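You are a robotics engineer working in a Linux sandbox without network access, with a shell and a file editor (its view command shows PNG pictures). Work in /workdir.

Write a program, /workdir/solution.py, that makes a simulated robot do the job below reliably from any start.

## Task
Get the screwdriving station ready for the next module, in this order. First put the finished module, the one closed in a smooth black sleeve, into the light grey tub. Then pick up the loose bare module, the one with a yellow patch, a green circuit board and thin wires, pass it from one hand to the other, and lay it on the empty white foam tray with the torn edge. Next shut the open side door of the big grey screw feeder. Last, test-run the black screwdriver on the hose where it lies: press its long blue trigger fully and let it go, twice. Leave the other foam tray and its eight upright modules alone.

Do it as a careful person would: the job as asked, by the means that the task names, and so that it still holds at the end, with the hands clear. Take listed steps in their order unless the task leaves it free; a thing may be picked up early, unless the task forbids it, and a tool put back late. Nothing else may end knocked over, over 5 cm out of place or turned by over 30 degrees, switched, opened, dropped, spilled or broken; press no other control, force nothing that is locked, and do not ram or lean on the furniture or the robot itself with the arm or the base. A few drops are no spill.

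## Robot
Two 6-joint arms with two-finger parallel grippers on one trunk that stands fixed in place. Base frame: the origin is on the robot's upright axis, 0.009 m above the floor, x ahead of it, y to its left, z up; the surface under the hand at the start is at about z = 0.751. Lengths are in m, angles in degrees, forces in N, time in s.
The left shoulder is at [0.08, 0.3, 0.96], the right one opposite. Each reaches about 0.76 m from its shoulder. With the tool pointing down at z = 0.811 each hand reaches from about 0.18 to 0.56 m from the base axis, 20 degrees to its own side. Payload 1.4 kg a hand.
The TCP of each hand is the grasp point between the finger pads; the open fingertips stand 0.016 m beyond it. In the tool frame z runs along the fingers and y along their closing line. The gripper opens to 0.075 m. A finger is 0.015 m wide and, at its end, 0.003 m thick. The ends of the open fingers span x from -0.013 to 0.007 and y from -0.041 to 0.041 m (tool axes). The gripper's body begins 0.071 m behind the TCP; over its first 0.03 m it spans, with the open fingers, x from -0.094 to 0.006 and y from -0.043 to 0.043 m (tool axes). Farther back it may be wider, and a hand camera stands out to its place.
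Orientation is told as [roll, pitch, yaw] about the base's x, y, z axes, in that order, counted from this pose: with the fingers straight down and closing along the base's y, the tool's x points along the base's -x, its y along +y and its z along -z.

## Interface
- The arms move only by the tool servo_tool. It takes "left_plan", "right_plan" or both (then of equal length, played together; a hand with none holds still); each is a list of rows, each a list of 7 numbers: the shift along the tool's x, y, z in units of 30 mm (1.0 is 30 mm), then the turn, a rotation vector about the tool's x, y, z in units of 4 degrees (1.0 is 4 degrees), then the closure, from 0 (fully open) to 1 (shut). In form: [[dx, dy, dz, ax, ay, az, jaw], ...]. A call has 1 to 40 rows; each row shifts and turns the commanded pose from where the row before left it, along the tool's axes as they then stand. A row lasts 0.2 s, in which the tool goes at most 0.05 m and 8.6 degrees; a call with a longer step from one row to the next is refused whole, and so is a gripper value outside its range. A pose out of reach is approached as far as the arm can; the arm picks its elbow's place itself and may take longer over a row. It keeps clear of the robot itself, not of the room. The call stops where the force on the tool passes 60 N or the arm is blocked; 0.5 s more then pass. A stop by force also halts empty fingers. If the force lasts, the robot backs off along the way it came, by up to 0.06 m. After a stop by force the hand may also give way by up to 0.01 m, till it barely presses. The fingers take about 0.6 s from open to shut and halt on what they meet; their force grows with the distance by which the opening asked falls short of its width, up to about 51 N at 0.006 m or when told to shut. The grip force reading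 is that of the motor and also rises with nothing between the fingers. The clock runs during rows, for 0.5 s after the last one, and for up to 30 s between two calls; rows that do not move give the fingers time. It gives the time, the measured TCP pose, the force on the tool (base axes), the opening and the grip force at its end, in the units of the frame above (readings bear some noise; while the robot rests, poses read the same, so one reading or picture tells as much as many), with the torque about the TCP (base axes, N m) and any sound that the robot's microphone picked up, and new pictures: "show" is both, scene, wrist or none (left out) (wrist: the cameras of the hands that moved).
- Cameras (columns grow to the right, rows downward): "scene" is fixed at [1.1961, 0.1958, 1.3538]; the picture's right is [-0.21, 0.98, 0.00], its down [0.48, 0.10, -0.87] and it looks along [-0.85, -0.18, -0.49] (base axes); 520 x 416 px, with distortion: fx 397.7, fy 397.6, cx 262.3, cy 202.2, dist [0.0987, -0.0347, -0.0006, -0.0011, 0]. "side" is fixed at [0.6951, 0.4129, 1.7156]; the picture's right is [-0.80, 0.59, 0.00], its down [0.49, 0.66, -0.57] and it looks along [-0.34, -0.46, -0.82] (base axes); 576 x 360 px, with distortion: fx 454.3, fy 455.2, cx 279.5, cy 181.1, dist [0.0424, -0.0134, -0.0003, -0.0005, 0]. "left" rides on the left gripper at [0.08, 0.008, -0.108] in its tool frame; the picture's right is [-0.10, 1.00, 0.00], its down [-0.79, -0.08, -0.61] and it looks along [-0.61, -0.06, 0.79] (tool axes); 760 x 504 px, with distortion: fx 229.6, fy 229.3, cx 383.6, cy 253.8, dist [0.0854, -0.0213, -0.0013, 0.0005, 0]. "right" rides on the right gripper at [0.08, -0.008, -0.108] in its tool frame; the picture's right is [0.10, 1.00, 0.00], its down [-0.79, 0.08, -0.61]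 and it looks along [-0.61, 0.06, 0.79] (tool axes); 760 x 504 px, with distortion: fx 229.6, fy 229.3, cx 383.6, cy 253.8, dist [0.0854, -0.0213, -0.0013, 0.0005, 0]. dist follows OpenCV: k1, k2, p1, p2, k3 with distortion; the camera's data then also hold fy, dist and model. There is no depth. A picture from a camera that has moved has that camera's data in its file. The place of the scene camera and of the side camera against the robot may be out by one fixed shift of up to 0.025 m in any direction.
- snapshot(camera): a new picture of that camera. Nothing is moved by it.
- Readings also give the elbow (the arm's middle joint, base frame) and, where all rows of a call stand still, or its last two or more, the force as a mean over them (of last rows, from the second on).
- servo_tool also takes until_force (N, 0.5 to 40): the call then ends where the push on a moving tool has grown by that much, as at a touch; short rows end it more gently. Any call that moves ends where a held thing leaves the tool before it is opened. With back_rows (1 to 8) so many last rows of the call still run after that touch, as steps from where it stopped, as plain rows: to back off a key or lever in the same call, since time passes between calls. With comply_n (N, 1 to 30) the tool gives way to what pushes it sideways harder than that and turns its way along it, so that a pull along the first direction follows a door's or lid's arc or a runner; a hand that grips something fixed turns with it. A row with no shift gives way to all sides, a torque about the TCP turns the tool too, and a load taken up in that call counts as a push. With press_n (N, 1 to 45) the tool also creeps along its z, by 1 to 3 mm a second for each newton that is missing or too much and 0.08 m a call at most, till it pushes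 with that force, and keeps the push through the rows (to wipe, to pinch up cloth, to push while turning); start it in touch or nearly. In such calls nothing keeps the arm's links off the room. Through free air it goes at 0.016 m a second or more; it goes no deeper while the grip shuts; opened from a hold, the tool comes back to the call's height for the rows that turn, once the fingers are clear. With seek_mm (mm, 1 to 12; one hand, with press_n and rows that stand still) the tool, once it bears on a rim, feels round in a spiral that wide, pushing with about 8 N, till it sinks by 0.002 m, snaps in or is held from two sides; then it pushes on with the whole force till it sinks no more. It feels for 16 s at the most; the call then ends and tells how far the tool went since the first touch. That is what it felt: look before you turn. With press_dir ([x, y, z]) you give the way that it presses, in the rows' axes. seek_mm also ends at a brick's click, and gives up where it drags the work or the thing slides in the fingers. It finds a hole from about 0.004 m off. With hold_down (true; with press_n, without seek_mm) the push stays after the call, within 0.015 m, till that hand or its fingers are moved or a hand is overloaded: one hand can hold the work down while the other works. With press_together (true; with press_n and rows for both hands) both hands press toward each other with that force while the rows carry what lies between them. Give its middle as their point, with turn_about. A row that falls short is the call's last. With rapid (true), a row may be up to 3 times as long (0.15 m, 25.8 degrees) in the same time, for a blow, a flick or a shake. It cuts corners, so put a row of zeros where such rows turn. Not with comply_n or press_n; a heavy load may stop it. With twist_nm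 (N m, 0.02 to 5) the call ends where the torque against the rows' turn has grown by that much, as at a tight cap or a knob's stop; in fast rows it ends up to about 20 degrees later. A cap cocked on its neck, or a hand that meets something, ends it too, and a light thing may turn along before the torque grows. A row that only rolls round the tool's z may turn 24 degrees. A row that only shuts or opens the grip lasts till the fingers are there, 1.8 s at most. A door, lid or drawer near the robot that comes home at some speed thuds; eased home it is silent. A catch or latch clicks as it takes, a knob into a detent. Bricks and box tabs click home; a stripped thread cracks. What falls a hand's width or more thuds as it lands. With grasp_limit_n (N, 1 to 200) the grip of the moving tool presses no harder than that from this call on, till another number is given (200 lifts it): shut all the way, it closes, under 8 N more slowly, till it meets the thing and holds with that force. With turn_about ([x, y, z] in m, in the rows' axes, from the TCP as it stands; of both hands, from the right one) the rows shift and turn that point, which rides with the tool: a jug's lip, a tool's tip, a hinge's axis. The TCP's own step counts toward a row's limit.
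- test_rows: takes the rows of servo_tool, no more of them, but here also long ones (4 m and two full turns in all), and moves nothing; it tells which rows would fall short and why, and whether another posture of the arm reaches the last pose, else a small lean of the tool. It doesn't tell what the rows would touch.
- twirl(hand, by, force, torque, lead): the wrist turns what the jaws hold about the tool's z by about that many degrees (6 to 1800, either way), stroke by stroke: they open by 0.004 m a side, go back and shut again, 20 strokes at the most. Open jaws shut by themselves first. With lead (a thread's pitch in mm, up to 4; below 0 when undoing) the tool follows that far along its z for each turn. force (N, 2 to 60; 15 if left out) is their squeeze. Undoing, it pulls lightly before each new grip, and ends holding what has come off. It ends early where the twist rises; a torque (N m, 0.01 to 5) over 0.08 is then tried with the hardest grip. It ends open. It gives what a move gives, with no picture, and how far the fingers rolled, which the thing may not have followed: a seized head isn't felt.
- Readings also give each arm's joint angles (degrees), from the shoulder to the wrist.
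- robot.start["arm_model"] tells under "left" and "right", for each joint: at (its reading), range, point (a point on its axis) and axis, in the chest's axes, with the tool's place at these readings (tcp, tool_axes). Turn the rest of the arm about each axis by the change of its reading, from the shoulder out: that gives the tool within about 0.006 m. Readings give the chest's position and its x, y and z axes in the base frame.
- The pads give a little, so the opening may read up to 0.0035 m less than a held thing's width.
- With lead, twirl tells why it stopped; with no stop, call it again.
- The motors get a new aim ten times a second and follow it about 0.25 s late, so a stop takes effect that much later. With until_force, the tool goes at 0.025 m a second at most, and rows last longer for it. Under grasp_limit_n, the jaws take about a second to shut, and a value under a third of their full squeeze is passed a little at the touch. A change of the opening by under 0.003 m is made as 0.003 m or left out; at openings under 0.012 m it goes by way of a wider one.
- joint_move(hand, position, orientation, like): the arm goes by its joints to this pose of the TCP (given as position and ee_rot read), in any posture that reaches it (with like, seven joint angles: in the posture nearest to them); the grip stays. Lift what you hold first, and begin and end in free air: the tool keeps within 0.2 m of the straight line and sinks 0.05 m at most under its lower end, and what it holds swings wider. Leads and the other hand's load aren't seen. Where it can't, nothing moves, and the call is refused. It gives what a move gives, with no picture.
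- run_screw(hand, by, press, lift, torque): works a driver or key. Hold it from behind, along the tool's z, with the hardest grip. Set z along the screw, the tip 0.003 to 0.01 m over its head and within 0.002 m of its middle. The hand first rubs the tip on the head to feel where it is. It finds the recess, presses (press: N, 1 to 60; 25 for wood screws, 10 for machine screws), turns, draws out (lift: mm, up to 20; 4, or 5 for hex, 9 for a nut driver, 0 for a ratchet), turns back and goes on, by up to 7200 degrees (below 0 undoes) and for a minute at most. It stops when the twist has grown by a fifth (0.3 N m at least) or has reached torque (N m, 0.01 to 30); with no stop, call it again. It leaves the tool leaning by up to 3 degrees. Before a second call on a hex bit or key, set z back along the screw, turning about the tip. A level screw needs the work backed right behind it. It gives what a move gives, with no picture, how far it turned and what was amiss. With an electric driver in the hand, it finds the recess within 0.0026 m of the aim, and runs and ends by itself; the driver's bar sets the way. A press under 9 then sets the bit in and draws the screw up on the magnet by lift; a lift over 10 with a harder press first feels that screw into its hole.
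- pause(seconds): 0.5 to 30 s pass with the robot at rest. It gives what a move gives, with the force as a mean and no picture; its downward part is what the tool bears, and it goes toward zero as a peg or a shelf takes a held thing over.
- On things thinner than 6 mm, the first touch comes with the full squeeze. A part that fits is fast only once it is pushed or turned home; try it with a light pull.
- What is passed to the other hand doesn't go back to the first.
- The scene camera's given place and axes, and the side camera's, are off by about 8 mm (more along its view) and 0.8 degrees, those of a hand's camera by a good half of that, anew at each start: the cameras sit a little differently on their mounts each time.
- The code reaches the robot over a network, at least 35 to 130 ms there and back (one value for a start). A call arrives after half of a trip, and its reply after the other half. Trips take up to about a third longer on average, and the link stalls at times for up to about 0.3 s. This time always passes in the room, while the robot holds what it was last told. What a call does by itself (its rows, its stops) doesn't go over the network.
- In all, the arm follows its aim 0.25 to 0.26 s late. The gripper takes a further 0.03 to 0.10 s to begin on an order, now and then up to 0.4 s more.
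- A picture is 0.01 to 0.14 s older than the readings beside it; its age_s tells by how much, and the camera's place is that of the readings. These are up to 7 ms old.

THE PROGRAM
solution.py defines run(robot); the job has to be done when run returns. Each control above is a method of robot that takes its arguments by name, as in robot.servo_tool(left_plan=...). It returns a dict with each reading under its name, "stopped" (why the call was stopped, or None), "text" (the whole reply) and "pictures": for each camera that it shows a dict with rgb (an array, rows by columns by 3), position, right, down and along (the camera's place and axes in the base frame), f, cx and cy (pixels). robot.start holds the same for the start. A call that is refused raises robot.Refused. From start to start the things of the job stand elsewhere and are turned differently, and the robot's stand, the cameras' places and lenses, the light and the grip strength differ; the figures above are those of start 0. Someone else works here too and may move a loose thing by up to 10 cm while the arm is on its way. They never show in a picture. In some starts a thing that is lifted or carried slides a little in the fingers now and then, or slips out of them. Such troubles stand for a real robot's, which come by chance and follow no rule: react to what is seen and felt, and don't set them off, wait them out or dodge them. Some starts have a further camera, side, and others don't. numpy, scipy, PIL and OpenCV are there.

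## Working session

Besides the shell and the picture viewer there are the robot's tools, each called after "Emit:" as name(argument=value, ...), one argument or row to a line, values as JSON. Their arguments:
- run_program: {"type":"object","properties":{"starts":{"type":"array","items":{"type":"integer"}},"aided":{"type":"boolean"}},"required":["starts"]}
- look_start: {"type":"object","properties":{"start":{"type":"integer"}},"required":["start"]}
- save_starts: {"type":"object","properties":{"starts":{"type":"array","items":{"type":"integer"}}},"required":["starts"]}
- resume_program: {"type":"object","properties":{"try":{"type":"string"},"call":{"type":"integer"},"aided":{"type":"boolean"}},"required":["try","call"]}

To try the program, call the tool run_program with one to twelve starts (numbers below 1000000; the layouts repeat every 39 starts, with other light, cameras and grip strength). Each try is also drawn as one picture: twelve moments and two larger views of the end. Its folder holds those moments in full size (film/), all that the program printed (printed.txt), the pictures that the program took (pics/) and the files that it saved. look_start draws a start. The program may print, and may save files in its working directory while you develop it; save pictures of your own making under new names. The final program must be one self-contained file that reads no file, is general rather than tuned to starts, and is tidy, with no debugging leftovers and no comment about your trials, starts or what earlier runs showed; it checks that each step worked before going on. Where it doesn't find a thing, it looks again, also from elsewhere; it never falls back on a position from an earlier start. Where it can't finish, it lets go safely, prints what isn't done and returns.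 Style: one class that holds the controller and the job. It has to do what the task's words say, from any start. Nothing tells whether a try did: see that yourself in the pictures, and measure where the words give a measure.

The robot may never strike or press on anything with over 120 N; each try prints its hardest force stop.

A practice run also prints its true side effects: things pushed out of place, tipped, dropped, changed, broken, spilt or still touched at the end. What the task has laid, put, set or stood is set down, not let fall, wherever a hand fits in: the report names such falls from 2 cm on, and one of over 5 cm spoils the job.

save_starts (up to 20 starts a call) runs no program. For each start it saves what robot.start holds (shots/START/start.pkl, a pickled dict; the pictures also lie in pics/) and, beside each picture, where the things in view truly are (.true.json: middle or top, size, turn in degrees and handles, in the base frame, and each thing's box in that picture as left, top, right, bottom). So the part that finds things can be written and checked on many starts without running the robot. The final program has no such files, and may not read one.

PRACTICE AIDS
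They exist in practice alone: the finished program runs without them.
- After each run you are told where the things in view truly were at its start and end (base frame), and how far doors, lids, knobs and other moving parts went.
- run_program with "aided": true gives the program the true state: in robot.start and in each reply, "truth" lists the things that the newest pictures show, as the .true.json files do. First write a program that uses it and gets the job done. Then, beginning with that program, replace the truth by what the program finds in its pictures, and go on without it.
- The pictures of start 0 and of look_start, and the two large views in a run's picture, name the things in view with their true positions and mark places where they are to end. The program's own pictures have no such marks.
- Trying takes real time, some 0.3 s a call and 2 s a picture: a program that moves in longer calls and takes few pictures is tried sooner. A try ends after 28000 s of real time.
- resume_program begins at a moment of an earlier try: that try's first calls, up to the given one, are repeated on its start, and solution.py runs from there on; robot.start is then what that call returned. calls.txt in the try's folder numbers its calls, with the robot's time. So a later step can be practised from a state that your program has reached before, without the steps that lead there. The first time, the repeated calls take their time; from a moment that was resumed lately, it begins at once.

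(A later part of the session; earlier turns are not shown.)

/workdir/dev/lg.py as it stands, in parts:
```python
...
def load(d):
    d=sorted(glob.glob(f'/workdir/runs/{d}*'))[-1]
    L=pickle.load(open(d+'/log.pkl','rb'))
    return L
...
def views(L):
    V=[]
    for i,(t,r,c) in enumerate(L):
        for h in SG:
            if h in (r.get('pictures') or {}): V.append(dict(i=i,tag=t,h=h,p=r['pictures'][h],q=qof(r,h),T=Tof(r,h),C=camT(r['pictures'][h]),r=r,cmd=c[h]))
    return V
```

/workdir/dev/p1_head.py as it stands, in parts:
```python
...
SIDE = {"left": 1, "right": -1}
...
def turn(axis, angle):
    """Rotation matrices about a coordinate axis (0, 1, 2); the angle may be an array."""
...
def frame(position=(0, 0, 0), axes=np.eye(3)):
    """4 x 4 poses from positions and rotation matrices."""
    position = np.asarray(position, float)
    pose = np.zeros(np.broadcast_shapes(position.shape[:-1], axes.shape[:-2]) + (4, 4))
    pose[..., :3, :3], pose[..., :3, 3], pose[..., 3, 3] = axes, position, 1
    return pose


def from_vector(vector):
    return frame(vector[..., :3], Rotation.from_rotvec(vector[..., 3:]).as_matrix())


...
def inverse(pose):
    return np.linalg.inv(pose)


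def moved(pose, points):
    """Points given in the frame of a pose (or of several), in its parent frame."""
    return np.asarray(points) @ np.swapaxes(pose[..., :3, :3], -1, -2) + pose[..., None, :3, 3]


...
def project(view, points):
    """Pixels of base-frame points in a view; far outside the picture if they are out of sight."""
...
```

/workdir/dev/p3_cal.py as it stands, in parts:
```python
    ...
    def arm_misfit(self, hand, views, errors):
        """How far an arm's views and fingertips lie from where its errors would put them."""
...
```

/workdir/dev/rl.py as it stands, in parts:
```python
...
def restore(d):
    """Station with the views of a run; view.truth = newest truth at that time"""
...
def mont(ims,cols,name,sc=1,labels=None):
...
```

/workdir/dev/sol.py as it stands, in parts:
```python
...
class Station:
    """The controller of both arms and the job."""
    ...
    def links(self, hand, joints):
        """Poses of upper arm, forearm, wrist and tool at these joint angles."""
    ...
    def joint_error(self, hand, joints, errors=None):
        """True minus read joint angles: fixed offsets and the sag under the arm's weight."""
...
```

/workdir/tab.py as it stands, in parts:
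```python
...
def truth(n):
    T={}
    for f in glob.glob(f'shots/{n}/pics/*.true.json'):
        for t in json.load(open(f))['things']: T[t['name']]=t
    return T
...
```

View /workdir/v/o007_start0.png

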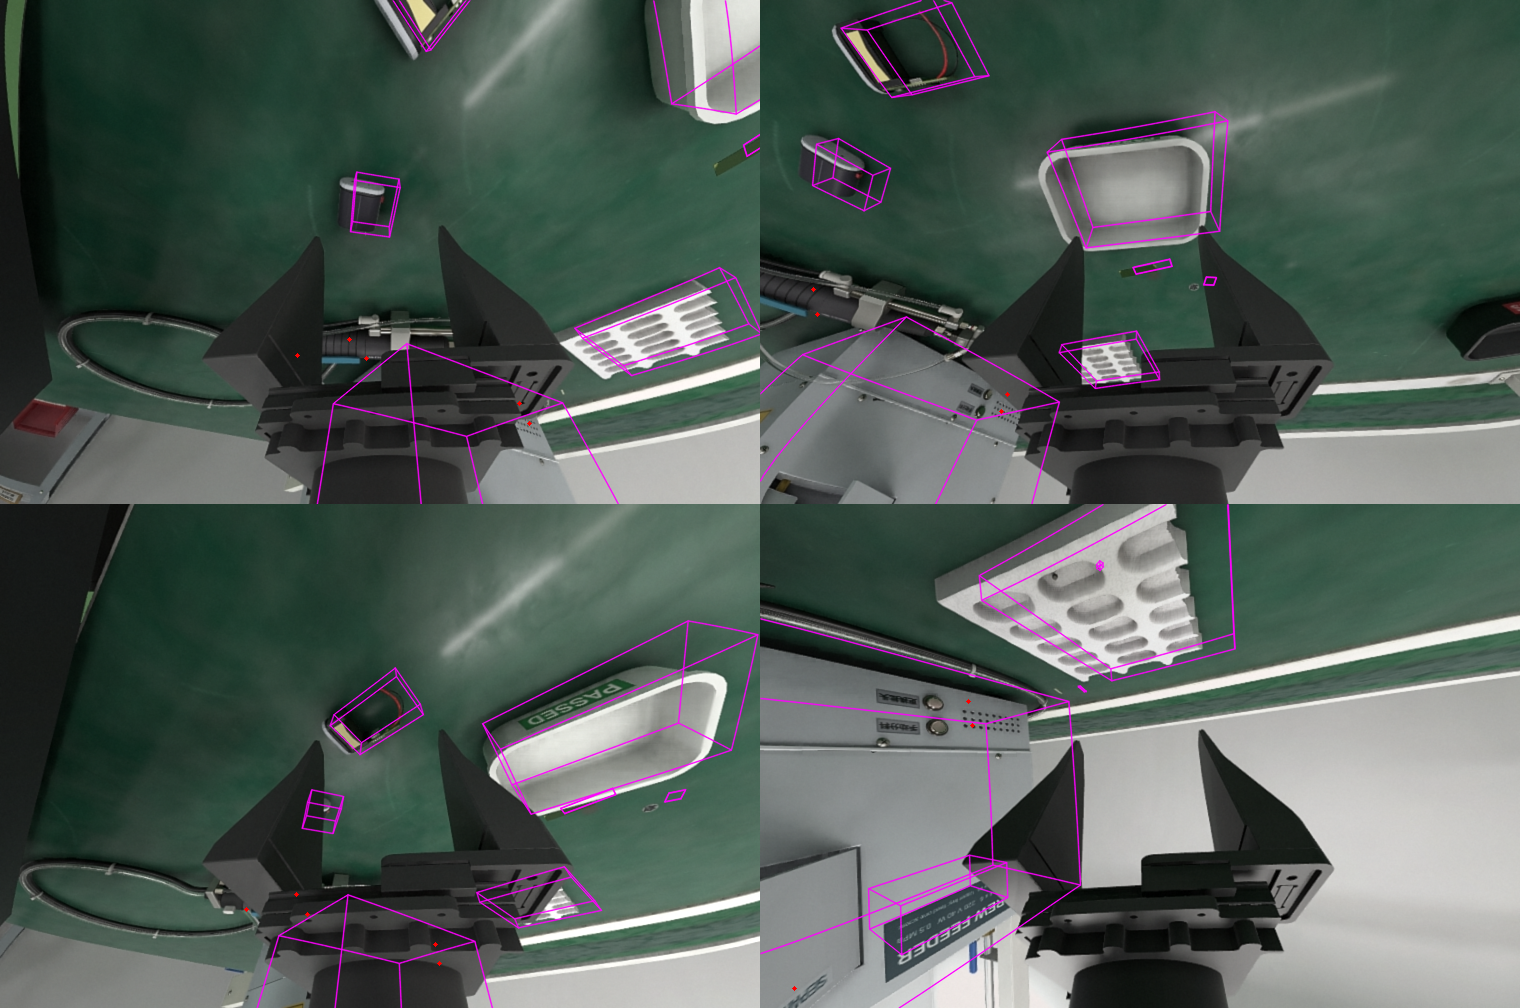

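View /workdir/v/o007_start11.png

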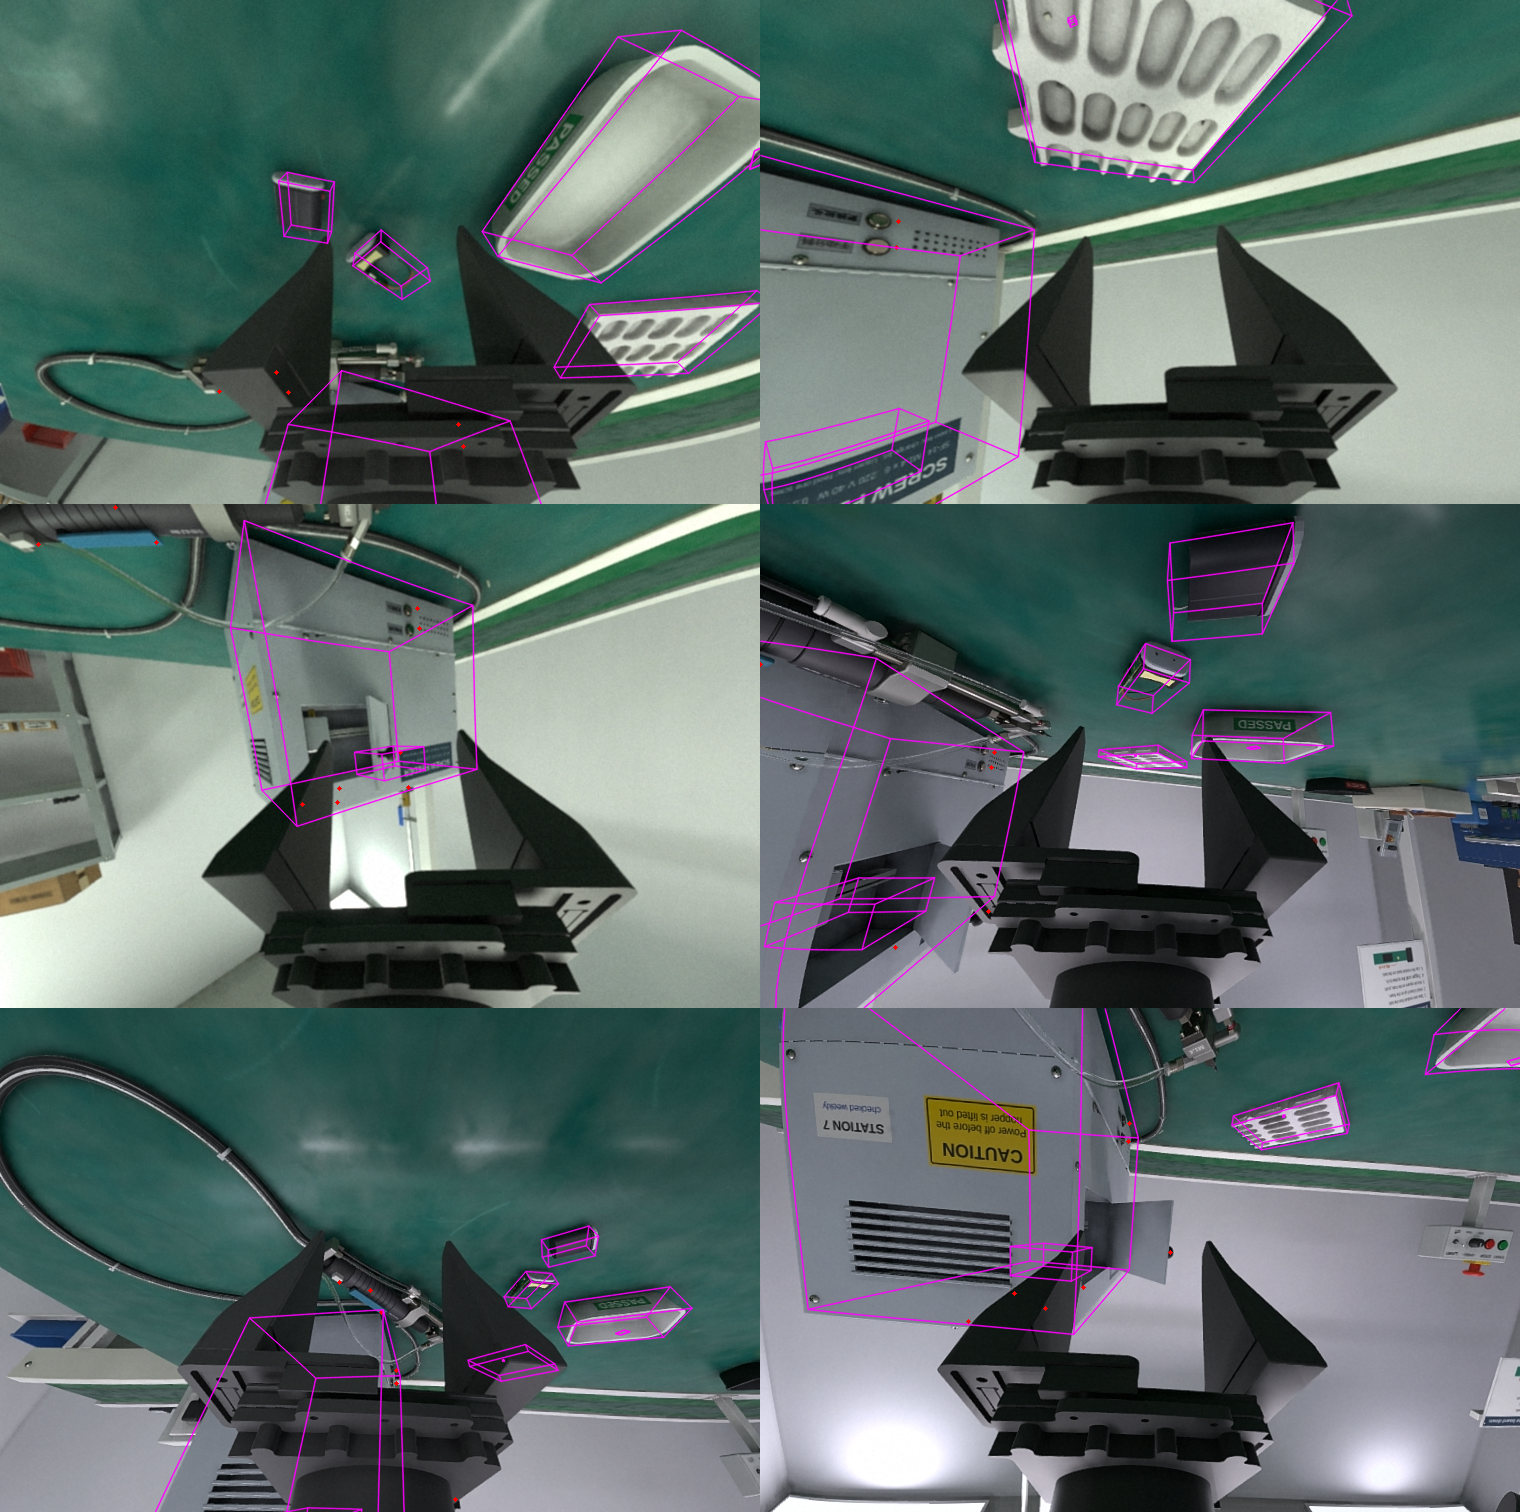

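```bash
cd /workdir/dev && python3 - <<'E'
from rl import *
for d in ['007_start0','007_start11']:
  st=restore(d)
  print([(k,len(m[0])) for k,m in st.matches.items() if st.views[k[0]].hand!=st.views[k[1]].hand and max(k)<14])
  for h in SIDE:
    V=[v for v in st.views if v.hand==h]
    m=st.arm_misfit(h,V,st.arms[h].errors)
    print(h); 
    if d[-1]=='0': print(np.c_[(m[:-6].reshape(-1,6)*1000).round(1),np.degrees([v.joints for v in V])],(m[-6:]*1000).round(1))
  ims=[]
  if d[-1]=='0':
   for v in [st.views[k] for k in (1,3,4,12)]:
    im=v.rgb.copy()
    for n,t in v.truth.items():
        if 'size' in t and n!='auto-feed screwdriver':
            P=moved(frame(t['centre'],turn(2,np.radians(t['yaw']))),np.array(list(product((-.5,.5),repeat=3)))*t['size'])
            for a in range(8):
                for b in (1,2,4):
                    if not a&b: cv2.polylines(im,[(project(v,np.linspace(P[a],P[a|b],20))*16).astype(np.int32)],False,(255,0,255),1,cv2.LINE_AA,4)
    ims.append(im)
   mont(ims,2,'o')
E
```

```text
[((0, np.int64(10)), 57), ((0, np.int64(12)), 50), ((0, np.int64(13)), 77), ((0, np.int64(7)), 48), ((0, np.int64(11)), 70), ((1, np.int64(10)), 95), ((1, np.int64(8)), 96), ((1, np.int64(7)), 68), ((1, np.int64(12)), 69), ((1, np.int64(9)), 61), ((2, np.int64(7)), 45), ((2, np.int64(10)), 57), ((2, np.int64(8)), 66), ((2, np.int64(9)), 60), ((2, np.int64(12)), 69), ((3, np.int64(10)), 70), ((3, np.int64(13)), 66), ((3, np.int64(12)), 83), ((3, np.int64(9)), 58), ((3, np.int64(7)), 47), ((4, np.int64(13)), 81), ((4, np.int64(10)), 65), ((4, np.int64(7)), 66), ((4, np.int64(8)), 62), ((4, np.int64(9)), 63), ((5, np.int64(7)), 74), ((5, np.int64(8)), 69), ((5, np.int64(10)), 69), ((5, np.int64(9)), 78), ((5, np.int64(12)), 84), ((6, np.int64(7)), 61), ((6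, np.int64(8)), 37), ((6, np.int64(13)), 74), ((6, np.int64(12)), 68), ((6, np.int64(11)), 74), ((8, np.int64(3)), 45), ((11, np.int64(3)), 71), ((11, np.int64(4)), 62), ((11, np.int64(1)), 75), ((11, np.int64(5)), 88), ((13, np.int64(1)), 69), ((13, np.int64(2)), 75), ((13, np.int64(5)), 72)]
left
[[  1.1   0.1   0.7  -1.9  -3.8  -3.2  -3.2  -4.4 110.6  69.1  89.8  16.6]
 [  1.4  -0.2   0.2  -9.   -8.4  -2.9 -22.6 -14.2 103.2  71.   89.3 -12.5]
 [  0.3   0.9   1.2  -2.2  -4.6   2.8  -2.2   6.8 113.2  48.   81.1   8.7]
 [ -0.4  -1.   -0.   -2.3  -1.    0.3  19.6  -5.3  92.   68.2  90.   -0.3]
 [ -0.7   0.4  -0.1   3.4   1.8   2.5  38.9  10.5 111.4  53.8  92.3 -26.1]
 [ -0.4  -0.4  -0.5   4.2  -3.9  -3.9  32.3  18.6  78.2  69.5  84.2  12.8]
 [ -0.8  -0.6  -2.    7.4  -0.5   1.2  52.3  22.6  67.4  75.3  92.9   2. ]
 [  0.8   1.9  -0.9   8.4  -0.    3.7  49.   53.3  61.7  66.   92.3   6.5]
 [  0.   -0.3   0.4  -1.3  -0.1  -0.2  15.   39.1  80.1  61.8  92.3   6.6]
 [  0.3   1.7  -0.3   3.5  -3.4   4.7  40.   29.5 106.4  45.8  92.6   6.4]
 [ -2.    0.3   1.9   3.8  -1.9  -9.   21.8  73.   28.3  29.6  92.3   6.1]] [ 0.6  0.9  0.2 -0.1 -1.7 -0.2]
right
[[  1.4   0.8  -0.4   4.4  -2.3  -2.9   5.3  -6.1 112.   69.3  89.  -34.4]
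 [  0.8  -0.4  -0.2   4.8  -3.6   1.4  21.3  -5.6  97.   69.4  85.4  22.2]
 [  1.1  -0.4   0.5   1.1   2.4  -3.   38.3  14.5 101.4  59.3  91.4  18.4]
 [ -1.7   0.2   0.1  -2.7  -0.6  -0.2  46.3  23.   71.5  75.7  87.8 -43.3]
 [ -0.9  -0.5   0.2  -1.7  -1.1  -0.2  52.4  45.7  51.7  72.9  92.8 -22.8]
 [ -0.1  -2.6  -0.6  -3.2  -1.5   1.7  55.2  40.   47.   74.8  83.6  16.2]
 [ -0.6  -0.   -0.3  -2.3  -1.1   1.7  50.5  42.   63.2  75.   89.9  15.5]] [-0.5 -0.2 -0.2  0.8 -0.2 -0.2]
[((0, np.int64(10)), 18), ((0, np.int64(12)), 13), ((0, np.int64(13)), 21), ((0, np.int64(7)), 55), ((0, np.int64(8)), 55), ((1, np.int64(12)), 45), ((1, np.int64(10)), 44), ((1, np.int64(8)), 63), ((1, np.int64(7)), 57), ((1, np.int64(9)), 48), ((2, np.int64(10)), 30), ((2, np.int64(12)), 25), ((2, np.int64(7)), 44), ((2, np.int64(13)), 22), ((2, np.int64(8)), 56), ((3, np.int64(7)), 35), ((3, np.int64(8)), 28), ((3, np.int64(12)), 32), ((3, np.int64(10)), 31), ((3, np.int64(9)), 24), ((4, np.int64(7)), 46), ((4, np.int64(8)), 41), ((4, np.int64(12)), 43), ((4, np.int64(10)), 38), ((4, np.int64(9)), 41), ((5, np.int64(7)), 53), ((5, np.int64(8)), 45), ((5, np.int64(10)), 39), ((5, np.int64(12)), 48), ((5, np.int64(9)), 44), ((6, np.int64(7)), 48), ((6, np.int64(8)), 57), ((6, np.int64(12)), 24), ((6, np.int64(10)), 29), ((6, np.int64(13)), 18), ((9, np.int64(2)), 61), ((11, np.int64(1)), 61), ((11, np.int64(5)), 34), ((11, np.int64(4)), 41), ((11, np.int64(3)), 15), ((11, np.int64(2)), 46), ((13, np.int64(1)), 32), ((13, np.int64(3)), 12)]
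left
right
```

View /workdir/v/o.png

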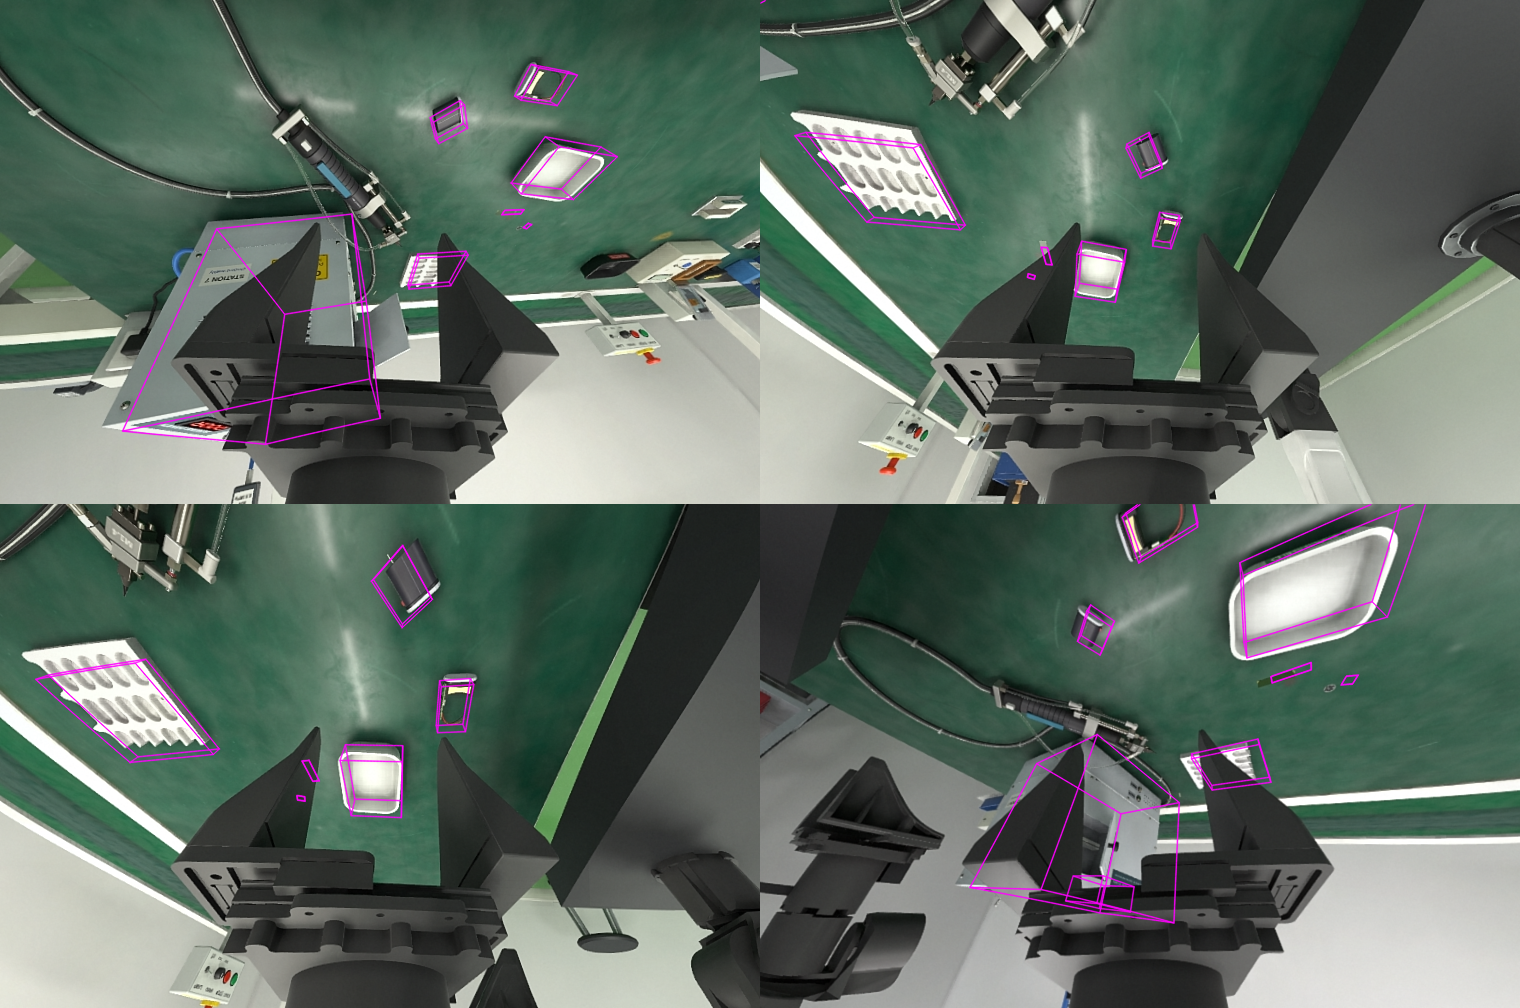

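```bash
cd /workdir/dev && cat an1.py | head -70; cat an2.py | head -50; python3 - <<'E'
import pickle
V=pickle.load(open('004_start0.pkl','rb'))
print(type(V),len(V)); v=V[0] if isinstance(V,list) else V; print(v.keys() if hasattr(v,'keys') else v)
E
```

```text
from lg import *
from scipy.optimize import least_squares
np.set_printoptions(precision=1)
def grav(h,q):
    f=frames(h,q);T=f['T'];s=SG[h]
    m=[((f['sh']+f['el'])/2,1.2),((f['el']+f['wp'])/2,.9),(f['w']-f['R4'][:,0]*.05,.45),(f['w']+f['R6'][:,2]*.01,.35),(f['w']+f['R6']@[.005,0,.08],.7)]
    ax=[(f['sh'],f['Rz'][:,1]),(f['el'],f['Rz'][:,1]),(f['wp'],f['Rz'][:,1]),(f['w'],-s*f['R4'][:,0]),(f['w'],-s*f['R6'][:,2])]
    return np.array([0]+[sum(np.cross(c-p,[0,0,-9.8*w])@a for c,w in m[k:]) for k,(p,a) in enumerate(ax)])
if __name__=='__main__':
 for run in ['004_start0','004_start20','004_start10','004_start8']:
    V=pickle.load(open(run+'.pkl','rb'))
    for v in V: v['X']=np.linalg.inv(v['T'])@v['C'];v['tau']=grav(v['h'],v['q'])
    print(run)
    for h in SG:
        E=[]
        for v in V:
            if v['h']!=h: continue
            D=np.linalg.inv(v['T'])@v['E']@np.linalg.inv(v['X'])
            E.append(np.r_[D[:3,3]*1000,np.degrees(rv(D[:3,:3]))])
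        print(h,np.mean(E,0),np.std(E,0))
    def res(x,mode):
        out=[];G=pose([x[0],x[1],0],rot([0,0,x[2]]));z=V[0]['r']['truth'][0]['foot_top_z'][0]
        for v in V:
            y=x[4:22] if v['h']=='left' else x[22:40]
            dq=y[6:12]*(mode>0)+y[12:18]*v['tau']*(mode>1)
            P=v['T']@np.linalg.inv(fk(v['h'],v['q']))@fk(v['h'],v['q']+dq)@pose(y[:3],rot(y[3:6]))@v['X']
            E=v['E'].copy();E[:3,3]=(E[:3,3]-[.4,0,z])*(1+x[3])+[.4,0,z];E=G@E
            D=np.linalg.inv(P@np.linalg.inv(v['X']))@E@np.linalg.inv(v['X'])
            out.append(np.r_[D[:3,3]*1000,np.degrees(rv(D[:3,:3]))*3])
        return np.r_[np.ravel(out),x*20]
    for mode in (0,1,2):
        s=least_squares(res,np.zeros(40),args=(mode,),max_nfev=5)
        r=s.fun[:-40].reshape(-1,6)/[1,1,1,3,3,3];print('mode',mode,np.round(r.std(0),2).tolist(),'gauge',s.x[:4]*[1000,1000,57.3,100])
        if mode==2:
            for y in (s.x[4:22],s.x[22:]): print('  t',y[:3]*1000,'r',np.degrees(y[3:6]),'dq',np.degrees(y[6:12]),'sag',np.degrees(y[12:]).round(2).tolist())
from lg import *
np.set_printoptions(precision=2)
for run in ['004_start0','004_start20','004_start10','004_start8']:
    V=pickle.load(open(run+'.pkl','rb'))
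    for h in SG:
        W=[v for v in V if v['h']==h]
        qc=np.array([ik(h,v['cmd']) for v in W]);qm=np.array([ik(h,v['T']) for v in W])
        e=np.degrees(qm-qc)[2:];d=np.degrees(np.diff(qc,axis=0))[1:]
        o=[]
        for j in range(6):
            A=np.c_[np.ones(len(e)),np.sign(d[:,j])];x=np.linalg.lstsq(A,e[:,j],rcond=None)[0];o.append([*x,np.std(e[:,j]-A@x)])
        o=np.array(o);print(run,h,'bias',o[:,0],'dir',o[:,1],'res',o[:,2])
<class 'list'> 68
dict_keys(['i', 'tag', 'h', 'p', 'q', 'T', 'C', 'r', 'cmd', 'E', 'n'])
```

```bash
cd /workdir/dev && cat > an3.py <<'E'
from rl import *
from scipy.optimize import least_squares
np.set_printoptions(precision=2)
for n in (0,8,10,20):
    V=pickle.load(open(f'004_start{n}.pkl','rb'))
    st=Station(SimpleNamespace(start=pickle.load(open(f'/workdir/shots/{n}/start.pkl','rb'))))
    z=[t for t in V[0]['r']['truth'] if 'foot_top_z' in t][0]['foot_top_z'][0]
    D={h:(np.array([v['q'] for v in V if v['h']==h]),np.array([v['E'] for v in V if v['h']==h])) for h in SIDE}
    def res(x,mode):
        out=[]
        G=frame([x[0],x[1],0],turn(2,x[2]))
        for h,y in zip(SIDE,x[4:].reshape(2,-1)):
            q,E=D[h];E=E.copy();E[:,:3,3]=(E[:,:3,3]-[.4,0,z])*(1+x[3])+[.4,0,z];E=G@E
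            lean=np.clip(np.diff(q,axis=0,prepend=q[:1])/.005,-1,1)
            qq=q+st.joint_error(h,q,y)+('b' in mode)*lean*y[24:30]+('g' in mode)*(q-q.mean(0))*y[30:36]
            P=st.links(h,qq)[3]@st.arms[h].mount@from_vector(y[12:18])
            B=frame(st.arms[h].base)
            if 't' in mode: P=B@from_vector(y[18:24]*[1,1,1,1,1,0])@inverse(B)@P
            out.append(np.c_[(E-P)[:,:3,3]*1000,Rotation.from_matrix((E@inverse(P))[:,:3,:3]).as_rotvec()*250])
        return np.r_[np.ravel(np.vstack(out)),x*20]
    for mode in ('','t','b','g','tb','tbg'):
        s=least_squares(res,np.zeros(76),args=(mode,),max_nfev=8,loss='soft_l1')
        r=s.fun[:-76].reshape(-1,6)*[1,1,1,4,4,4];print(n,'mode',mode,np.median(abs(r),0)*1.48,'gauge',s.x[:4]*[1000,1000,57.3,100])
        if mode=='tbg':
            for y in s.x[4:].reshape(2,-1): print('   dq',np.degrees(y[:6]),'base',y[18:21]*1000,np.degrees(y[21:23]),'bl',np.degrees(y[24:30]),'gain%',y[30:]*100)
E
python3 an3.py
```

```text
0 mode  [ 7.03  5.1   5.55 12.01  8.43  3.92] gauge [-1.14 -1.56 -0.    0.76]
0 mode t [ 5.55  3.76  2.51 10.65 14.7  10.65] gauge [-0.17 -1.01  0.51  0.74]
0 mode b [ 7.33  5.19  5.41 12.93  9.57  5.17] gauge [-1.24 -1.79 -0.    0.79]
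0 mode g [ 6.91  4.94  5.54 12.46  8.55  3.9 ] gauge [-1.46 -1.46  0.01  0.77]
0 mode tb [ 5.12  3.58  3.36 17.08 17.18 24.54] gauge [ 0.56 -0.68  0.45  0.61]
0 mode tbg [ 5.03  3.54  3.41 17.26 17.3  23.53] gauge [ 0.51 -0.68  0.45  0.61]
   dq [ 0.48 -0.32 -0.24 -0.34 -0.53 -0.8 ] base [-10.29   2.37  -8.32] [-0.37 -0.11] bl [-0.04 -0.06 -0.02  0.06 -0.07 -0.11] gain% [ 0.01  0.09 -0.12 -0.06 -0.09 -0.12]
   dq [-0.32  0.87  0.9   1.    0.01  0.34] base [ 9.78 -1.68  2.29] [-0.54  0.65] bl [-0.16 -0.3   0.08  0.01 -0.09 -0.12] gain% [-0.06 -0.21 -0.07  0.08 -0.02 -0.1 ]
8 mode  [ 1.76  2.51  2.18  6.68  7.68 11.88] gauge [ 6.49  2.2  -1.08  1.42]
8 mode t [1.67 1.89 2.03 6.62 7.29 4.83] gauge [ 4.61  0.83 -0.16  0.7 ]
8 mode b [1.74 2.22 1.64 7.78 7.09 3.  ] gauge [ 7.08  4.38 -1.27  1.32]
8 mode g [1.62 2.58 2.03 6.76 6.35 9.06] gauge [ 6.33  2.4  -1.07  1.42]
8 mode tb [1.75 2.13 2.98 6.31 7.51 4.98] gauge [ 4.7   0.06 -0.09  0.56]
8 mode tbg [1.73 2.08 2.68 6.75 7.03 4.86] gauge [ 4.63  0.05 -0.09  0.53]
   dq [-0.61 -0.51 -0.82 -0.96 -0.01 -0.  ] base [-8.55 -3.46 -8.48] [-0.01 -0.56] bl [-0.05  0.03 -0.05 -0.1  -0.08 -0.01] gain% [ 0.1   0.55 -0.48 -0.17 -0.07 -0.04]
   dq [-0.73 -0.1  -0.19 -0.28 -0.26  1.6 ] base [ 3.92  3.41 -6.66] [0.38 0.02] bl [-0.17 -0.08 -0.16 -0.27 -0.06 -0.1 ] gain% [ 0.04  0.09 -0.32 -0.12 -0.04 -0.1 ]
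10 mode  [ 2.05  2.23  1.91 11.23  5.55  2.97] gauge [1.41 0.62 0.78 1.88]
10 mode t [ 1.42  2.09  6.75 25.38  9.28  4.88] gauge [1.33 0.79 0.08 0.66]
10 mode b [ 1.99  2.23  1.95 12.97  6.19  3.79] gauge [1.42 0.23 0.75 1.79]
10 mode g [ 2.01  2.15  1.83 10.8   5.34  3.69] gauge [1.57 0.51 0.75 1.82]
10 mode tb [ 1.31  1.83  6.63 25.33  9.05  3.78] gauge [1.42 0.7  0.09 0.64]
10 mode tbg [ 1.3   1.77  6.59 25.26  9.2   3.68] gauge [1.41 0.67 0.09 0.63]
   dq [-0.27  0.31  0.37  0.42  0.42  0.26] base [ 3.29 -2.22  2.17] [0.45 0.14] bl [-0.23  0.01 -0.11 -0.02 -0.05  0.01] gain% [-0.16 -0.06 -0.02 -0.01  0.02 -0.01]
   dq [-0.22  0.09  0.14  0.08  0.13  0.17] base [-4.7   1.55 -4.83] [-0.15 -0.01] bl [-0.1   0.   -0.02  0.01 -0.01 -0.04] gain% [-0.07  0.02 -0.07 -0.03 -0.   -0.13]
20 mode  [ 1.46  1.48  1.07  6.25  4.48 11.36] gauge [-0.18 -8.18  0.21  0.81]
20 mode t [ 2.5   2.01  0.99 13.23 11.07  3.73] gauge [ 0.05 -2.9   0.39  0.3 ]
20 mode b [ 1.89  1.35  0.97  6.7   5.39 11.34] gauge [ 0.02 -7.93  0.21  0.71]
20 mode g [ 1.56  1.3   1.    5.76  4.05 10.78] gauge [-0.26 -8.17  0.23  0.78]
20 mode tb [ 2.54  1.82  1.09 12.22 10.56  3.62] gauge [ 0.11 -2.89  0.39  0.3 ]
20 mode tbg [ 2.51  1.84  1.1  12.15 10.53  3.95] gauge [ 0.1  -2.89  0.39  0.3 ]
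   dq [ 0.36 -0.19 -0.19 -0.24  0.02 -0.19] base [-2.23  0.97 -2.66] [ 0.02 -0.24] bl [-0.01 -0.02  0.03 -0.06 -0.08 -0.01] gain% [-0.01 -0.   -0.01 -0.02 -0.03  0.03]
   dq [-0.11  0.38  0.4   0.4   0.1   0.02] base [ 2.13  1.91 -0.09] [-0.29  0.28] bl [-0.16 -0.05 -0.09 -0.07  0.02 -0.03] gain% [-0.08  0.01 -0.04  0.02 -0.01 -0.09]
```

```bash
cd /workdir/dev && sed -i "s/max_nfev=8,loss='soft_l1'/method='lm',max_nfev=600/" an3.py && python3 an3.py
```

```text
0 mode  [0.7  1.03 0.62 4.81 2.09 3.46] gauge [-1.76 13.31 -3.91  2.9 ]
0 mode t [0.57 0.97 0.52 1.2  1.75 2.76] gauge [-1.98  7.01 -1.51  3.24]
0 mode b [0.74 0.68 0.62 2.98 2.26 2.14] gauge [-1.24 13.62 -3.95  2.75]
0 mode g [0.54 0.93 0.69 4.85 2.15 2.97] gauge [-1.81 13.24 -3.93  2.61]
0 mode tb [0.35 0.58 0.43 1.1  1.29 1.11] gauge [-1.71  7.24 -1.54  3.09]
0 mode tbg [0.4  0.54 0.46 1.21 1.33 1.46] gauge [-1.53  7.19 -1.52  3.27]
   dq [-0.71  0.39 -0.24 -1.35 -3.05 -3.14] base [-12.18   0.03  -0.34] [ 0.14 -1.04] bl [-0.13 -0.04 -0.04 -0.03 -0.06 -0.  ] gain% [ 0.35  0.59  0.5   0.24  0.7  -0.05]
   dq [ 0.39  0.7   0.33  4.72 -0.15  1.79] base [13.71 -7.23 -2.29] [-0.04 -0.64] bl [-0.11 -0.07  0.04  0.07 -0.1   0.  ] gain% [-0.36  0.65  0.    0.46  0.58  0.02]
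8 mode  [0.73 0.69 1.16 5.77 2.44 3.43] gauge [ 5.92 10.25 -2.83  1.12]
8 mode t [0.6  0.7  0.49 1.57 2.05 2.68] gauge [ 3.32  5.57 -1.12  1.29]
8 mode b [0.68 0.56 1.17 4.59 2.61 2.92] gauge [ 6.28 10.26 -2.87  1.06]
8 mode g [0.68 0.8  1.16 5.39 2.76 3.01] gauge [ 5.85  9.98 -2.92  1.02]
8 mode tb [0.51 0.38 0.44 1.35 1.57 1.99] gauge [ 3.38  5.53 -1.11  1.14]
8 mode tbg [0.48 0.41 0.41 1.3  1.47 1.7 ] gauge [ 3.32  5.38 -1.11  1.13]
   dq [-0.74  2.1  -2.47 -3.32 -0.89 -0.41] base [-11.4   -1.96   1.02] [ 0.28 -1.03] bl [-0.07 -0.06 -0.04 -0.04 -0.03 -0.03] gain% [-0.03  3.14  0.07 -0.27 -1.85 -0.03]
   dq [ 0.05  0.28  1.17 -1.59 -0.78  2.66] base [ 8.08 -3.42 -1.8 ] [ 0.12 -1.24] bl [-0.13 -0.03 -0.04 -0.01 -0.05 -0.06] gain% [ 0.25  0.54 -0.33 -0.31  0.64 -0.04]
10 mode  [1.13 0.82 1.02 6.12 2.7  2.85] gauge [-1.1  -1.13  1.83  1.85]
10 mode t [0.91 0.75 0.66 1.8  2.01 3.05] gauge [-1.4   0.25  0.57  1.73]
10 mode b [1.08 0.74 1.05 5.62 2.9  1.68] gauge [-0.62 -1.11  1.84  1.79]
10 mode g [0.9  0.85 1.08 6.25 2.69 2.44] gauge [-0.59 -1.    1.84  1.93]
10 mode tb [0.65 0.53 0.57 1.65 2.16 1.63] gauge [-1.22  0.27  0.57  1.6 ]
10 mode tbg [0.63 0.56 0.53 1.47 2.02 1.51] gauge [-1.18  0.36  0.57  1.71]
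   dq [ 0.36 -0.03  0.1   4.64  3.18  0.91] base [ 7.65 -0.59 -7.2 ] [-0.02 -0.68] bl [-0.1  -0.06  0.03  0.03 -0.08 -0.04] gain% [-0.03 -0.49 -0.43 -0.65  0.42 -0.05]
   dq [ 0.03  1.11  0.03 -0.16 -0.44  0.14] base [-6.47  0.23  1.66] [-0.   -1.31] bl [-0.12  0.   -0.02 -0.03 -0.07 -0.06] gain% [ 0.3   0.44  0.64  1.02 -1.42  0.07]
20 mode  [0.74 0.78 1.17 5.53 2.68 3.64] gauge [ -1.97 -12.58   0.14   1.08]
20 mode t [0.48 0.73 0.37 1.54 1.77 3.38] gauge [-1.71 -9.01  1.12  1.11]
20 mode b [0.51 0.65 1.15 5.23 2.38 2.39] gauge [ -1.34 -12.46   0.13   0.96]
20 mode g [0.56 0.69 1.12 5.32 2.78 3.61] gauge [ -1.62 -12.62   0.11   1.05]
20 mode tb [0.35 0.31 0.41 1.08 1.45 1.55] gauge [-1.52 -8.89  1.12  0.91]
20 mode tbg [0.42 0.32 0.37 0.97 1.44 1.47] gauge [-1.46 -8.91  1.12  1.04]
   dq [ 0.81  0.77  0.13 -2.16 -0.1   0.39] base [-4.81  5.39  1.28] [ 0.09 -1.17] bl [-0.13 -0.03 -0.01 -0.   -0.06 -0.04] gain% [ 0.18  0.57  0.2   0.05  0.6  -0.02]
   dq [-0.54  0.24  0.67  2.46 -0.06 -0.58] base [ 6.27  3.53 -2.81] [-0.45 -0.96] bl [-0.15 -0.04 -0.03 -0.04 -0.1  -0.06] gain% [0.16 0.35 0.1  0.31 1.19 0.01]
```

```bash
cd /workdir/dev && cat > an3.py <<'E'
from rl import *
from scipy.optimize import least_squares
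np.set_printoptions(precision=2)
for n in (0,8,10,20):
    V=pickle.load(open(f'004_start{n}.pkl','rb'))
    st=Station(SimpleNamespace(start=pickle.load(open(f'/workdir/shots/{n}/start.pkl','rb'))))
    z=[t for t in V[0]['r']['truth'] if 'foot_top_z' in t][0]['foot_top_z'][0]
    D={h:(np.array([v['q'] for v in V if v['h']==h]),np.array([v['E'] for v in V if v['h']==h])) for h in SIDE}
    def res(x,mode):
        out=[]
        G=frame([x[0],x[1],0],turn(2,x[2]))
        for h,y in zip(SIDE,x[4:].reshape(2,-1)):
            q,E=D[h];E=E.copy();E[:,:3,3]=(E[:,:3,3]-[.4,0,z])*(1+x[3])+[.4,0,z];E=G@E
            lean=np.clip(np.diff(q,axis=0,prepend=q[:1])/.005,-1,1)
            qq=q+st.joint_error(h,q,y)+lean*y[24:30]
            P=st.links(h,qq)[3]
            if 's' in mode: P[:,:3,3]=st.links(h,qq+y[30:36])[3][:,:3,3]
            B=frame(st.arms[h].base)
            if 'p' in mode: P[:,:3,3]+=y[18:21]
            if 't' in mode: P=B@from_vector(y[18:24]*[0,0,0,1,1,0])@inverse(B)@P
            if 'o' in mode: P[:,:3,:3]=Rotation.from_rotvec(y[36:39]).as_matrix()@P[:,:3,:3]
            P=P@from_vector(y[12:18])@st.arms[h].mount
            out.append(np.c_[(E-P)[:,:3,3]*1000,Rotation.from_matrix((E@inverse(P))[:,:3,:3]).as_rotvec()*350])
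        return np.r_[np.ravel(np.vstack(out)),x*20]
    for mode in ('p','pt','po','pto','pos'):
        s=least_squares(res,np.zeros(82),args=(mode,),method='lm',max_nfev=600)
        r=s.fun[:-82].reshape(-1,6)*[1,1,1,2.86,2.86,2.86];print(n,'mode',mode,np.median(abs(r),0)*1.48,'cost %.0f'%s.cost)
        if mode in('pos',):
            for y in s.x[4:].reshape(2,-1): print('   dq',np.degrees(y[:6]),'sag',np.degrees(y[7:11]),'p',y[18:21]*1000,'o',np.degrees(y[36:]),'s',np.degrees(y[30:36]),'tool',y[12:15]*1000,np.degrees(y[15:18]))
E
python3 an3.py
```

```text
0 mode p [0.48 0.6  0.69 2.98 1.75 2.21] cost 162
0 mode pt [0.35 0.6  0.41 1.01 1.14 1.14] cost 85
0 mode po [0.4  0.66 0.71 1.04 1.38 1.22] cost 109
0 mode pto [0.38 0.6  0.38 0.8  0.99 1.21] cost 83
0 mode pos [0.39 0.61 0.74 1.06 1.03 1.16] cost 99
   dq [-0.54 -0.41  0.13 -0.82 -3.03 -3.4 ] sag [ 0.72 -0.12  0.43  0.35] p [-13.36  -0.52  -0.75] o [ 0.15 -0.95  0.29] s [-0.25 -0.36  0.18 -0.77  0.29 -0.6 ] tool [ 1.74  5.15 -1.59] [-0.01 -0.5   2.79]
   dq [ 0.38  0.87  1.07  3.64 -0.28  1.71] sag [ 0.65 -0.48  1.15  0.28] p [15.49 -6.55 -3.4 ] o [-0.2  -0.64  0.1 ] s [ 0.27 -0.93 -0.73  1.84  0.32 -0.11] tool [-0.12  2.95  1.24] [-0.26  0.4   1.82]
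8 mode p [0.56 0.58 1.14 4.37 2.54 2.77] cost 227
8 mode pt [0.48 0.37 0.43 1.23 1.57 1.74] cost 77
8 mode po [0.62 0.39 1.14 1.52 1.39 1.82] cost 113
8 mode pto [0.52 0.34 0.39 1.25 1.5  1.85] cost 75
8 mode pos [0.57 0.5  1.08 1.31 1.59 1.76] cost 107
   dq [-0.62 -0.7  -0.88 -2.04 -0.66 -0.65] sag [1.27 0.3  0.42 0.57] p [-11.28  -1.93   0.55] o [ 0.1  -0.95  0.31] s [-0.32  0.35  0.17 -0.99 -0.5  -0.37] tool [-7.75  4.43 -0.97] [-0.23 -0.66  0.28]
   dq [ 0.08 -0.37  0.63 -0.61 -0.66  2.42] sag [ 0.74 -0.13  0.79  0.54] p [ 8.43 -3.6  -0.73] o [ 0.21 -1.21  0.03] s [ 0.05 -0.5   0.5  -0.75 -0.24 -0.38] tool [-0.15  0.79 -0.38] [-0.24 -0.21  2.8 ]
10 mode p [0.75 0.81 0.82 5.48 2.75 1.72] cost 213
10 mode pt [0.64 0.53 0.6  1.65 1.85 1.5 ] cost 111
10 mode po [0.85 0.78 0.98 1.48 2.26 1.69] cost 144
10 mode pto [0.62 0.53 0.58 1.4  1.57 1.58] cost 106
10 mode pos [0.77 0.84 1.01 1.37 1.56 1.61] cost 120
   dq [0.3  0.74 1.18 3.45 3.06 0.96] sag [ 0.57 -1.81  1.51  0.42] p [ 8.72 -1.08 -6.82] o [ 0.11 -0.73 -0.08] s [ 0.22 -1.08 -0.65  1.62  0.51  0.1 ] tool [ 1.42 -0.22 -3.16] [ 0.05 -0.22 -0.86]
   dq [ 0.04  0.08  0.18  0.13 -0.48 -0.39] sag [0.56 0.87 0.34 0.5 ] p [-7.33  0.64  1.09] o [-0.03 -1.26  0.01] s [ 0.03 -0.59 -0.49 -0.54  0.29 -1.1 ] tool [-6.84 -1.31  5.09] [0.56 0.12 0.71]
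20 mode p [0.48 0.67 1.21 5.17 2.57 2.5 ] cost 209
20 mode pt [0.37 0.31 0.43 0.93 1.38 1.58] cost 55
20 mode po [0.51 0.68 1.37 1.27 1.99 1.74] cost 110
20 mode pto [0.43 0.33 0.47 0.93 1.5  1.58] cost 54
20 mode pos [0.46 0.61 1.32 1.06 1.71 1.72] cost 104
   dq [ 0.68 -0.26  0.39 -0.98  0.07 -0.11] sag [ 0.54 -0.31  0.55  0.47] p [-3.6   4.91  0.93] o [-0.06 -1.1  -0.32] s [ 0.36 -0.26  0.39 -0.98  0.15 -0.93] tool [ 5.47 -7.09 -3.39] [-0.13  0.33 -0.82]
   dq [-0.45  0.36  0.73  1.95  0.08 -0.95] sag [0.71 0.27 0.52 0.39] p [ 5.5   3.64 -2.63] o [-0.34 -0.87 -0.31] s [-0.14 -0.73 -0.36  0.86  0.11 -0.69] tool [-6.3   0.97  5.47] [-0.51 -0.18 -0.27]
```

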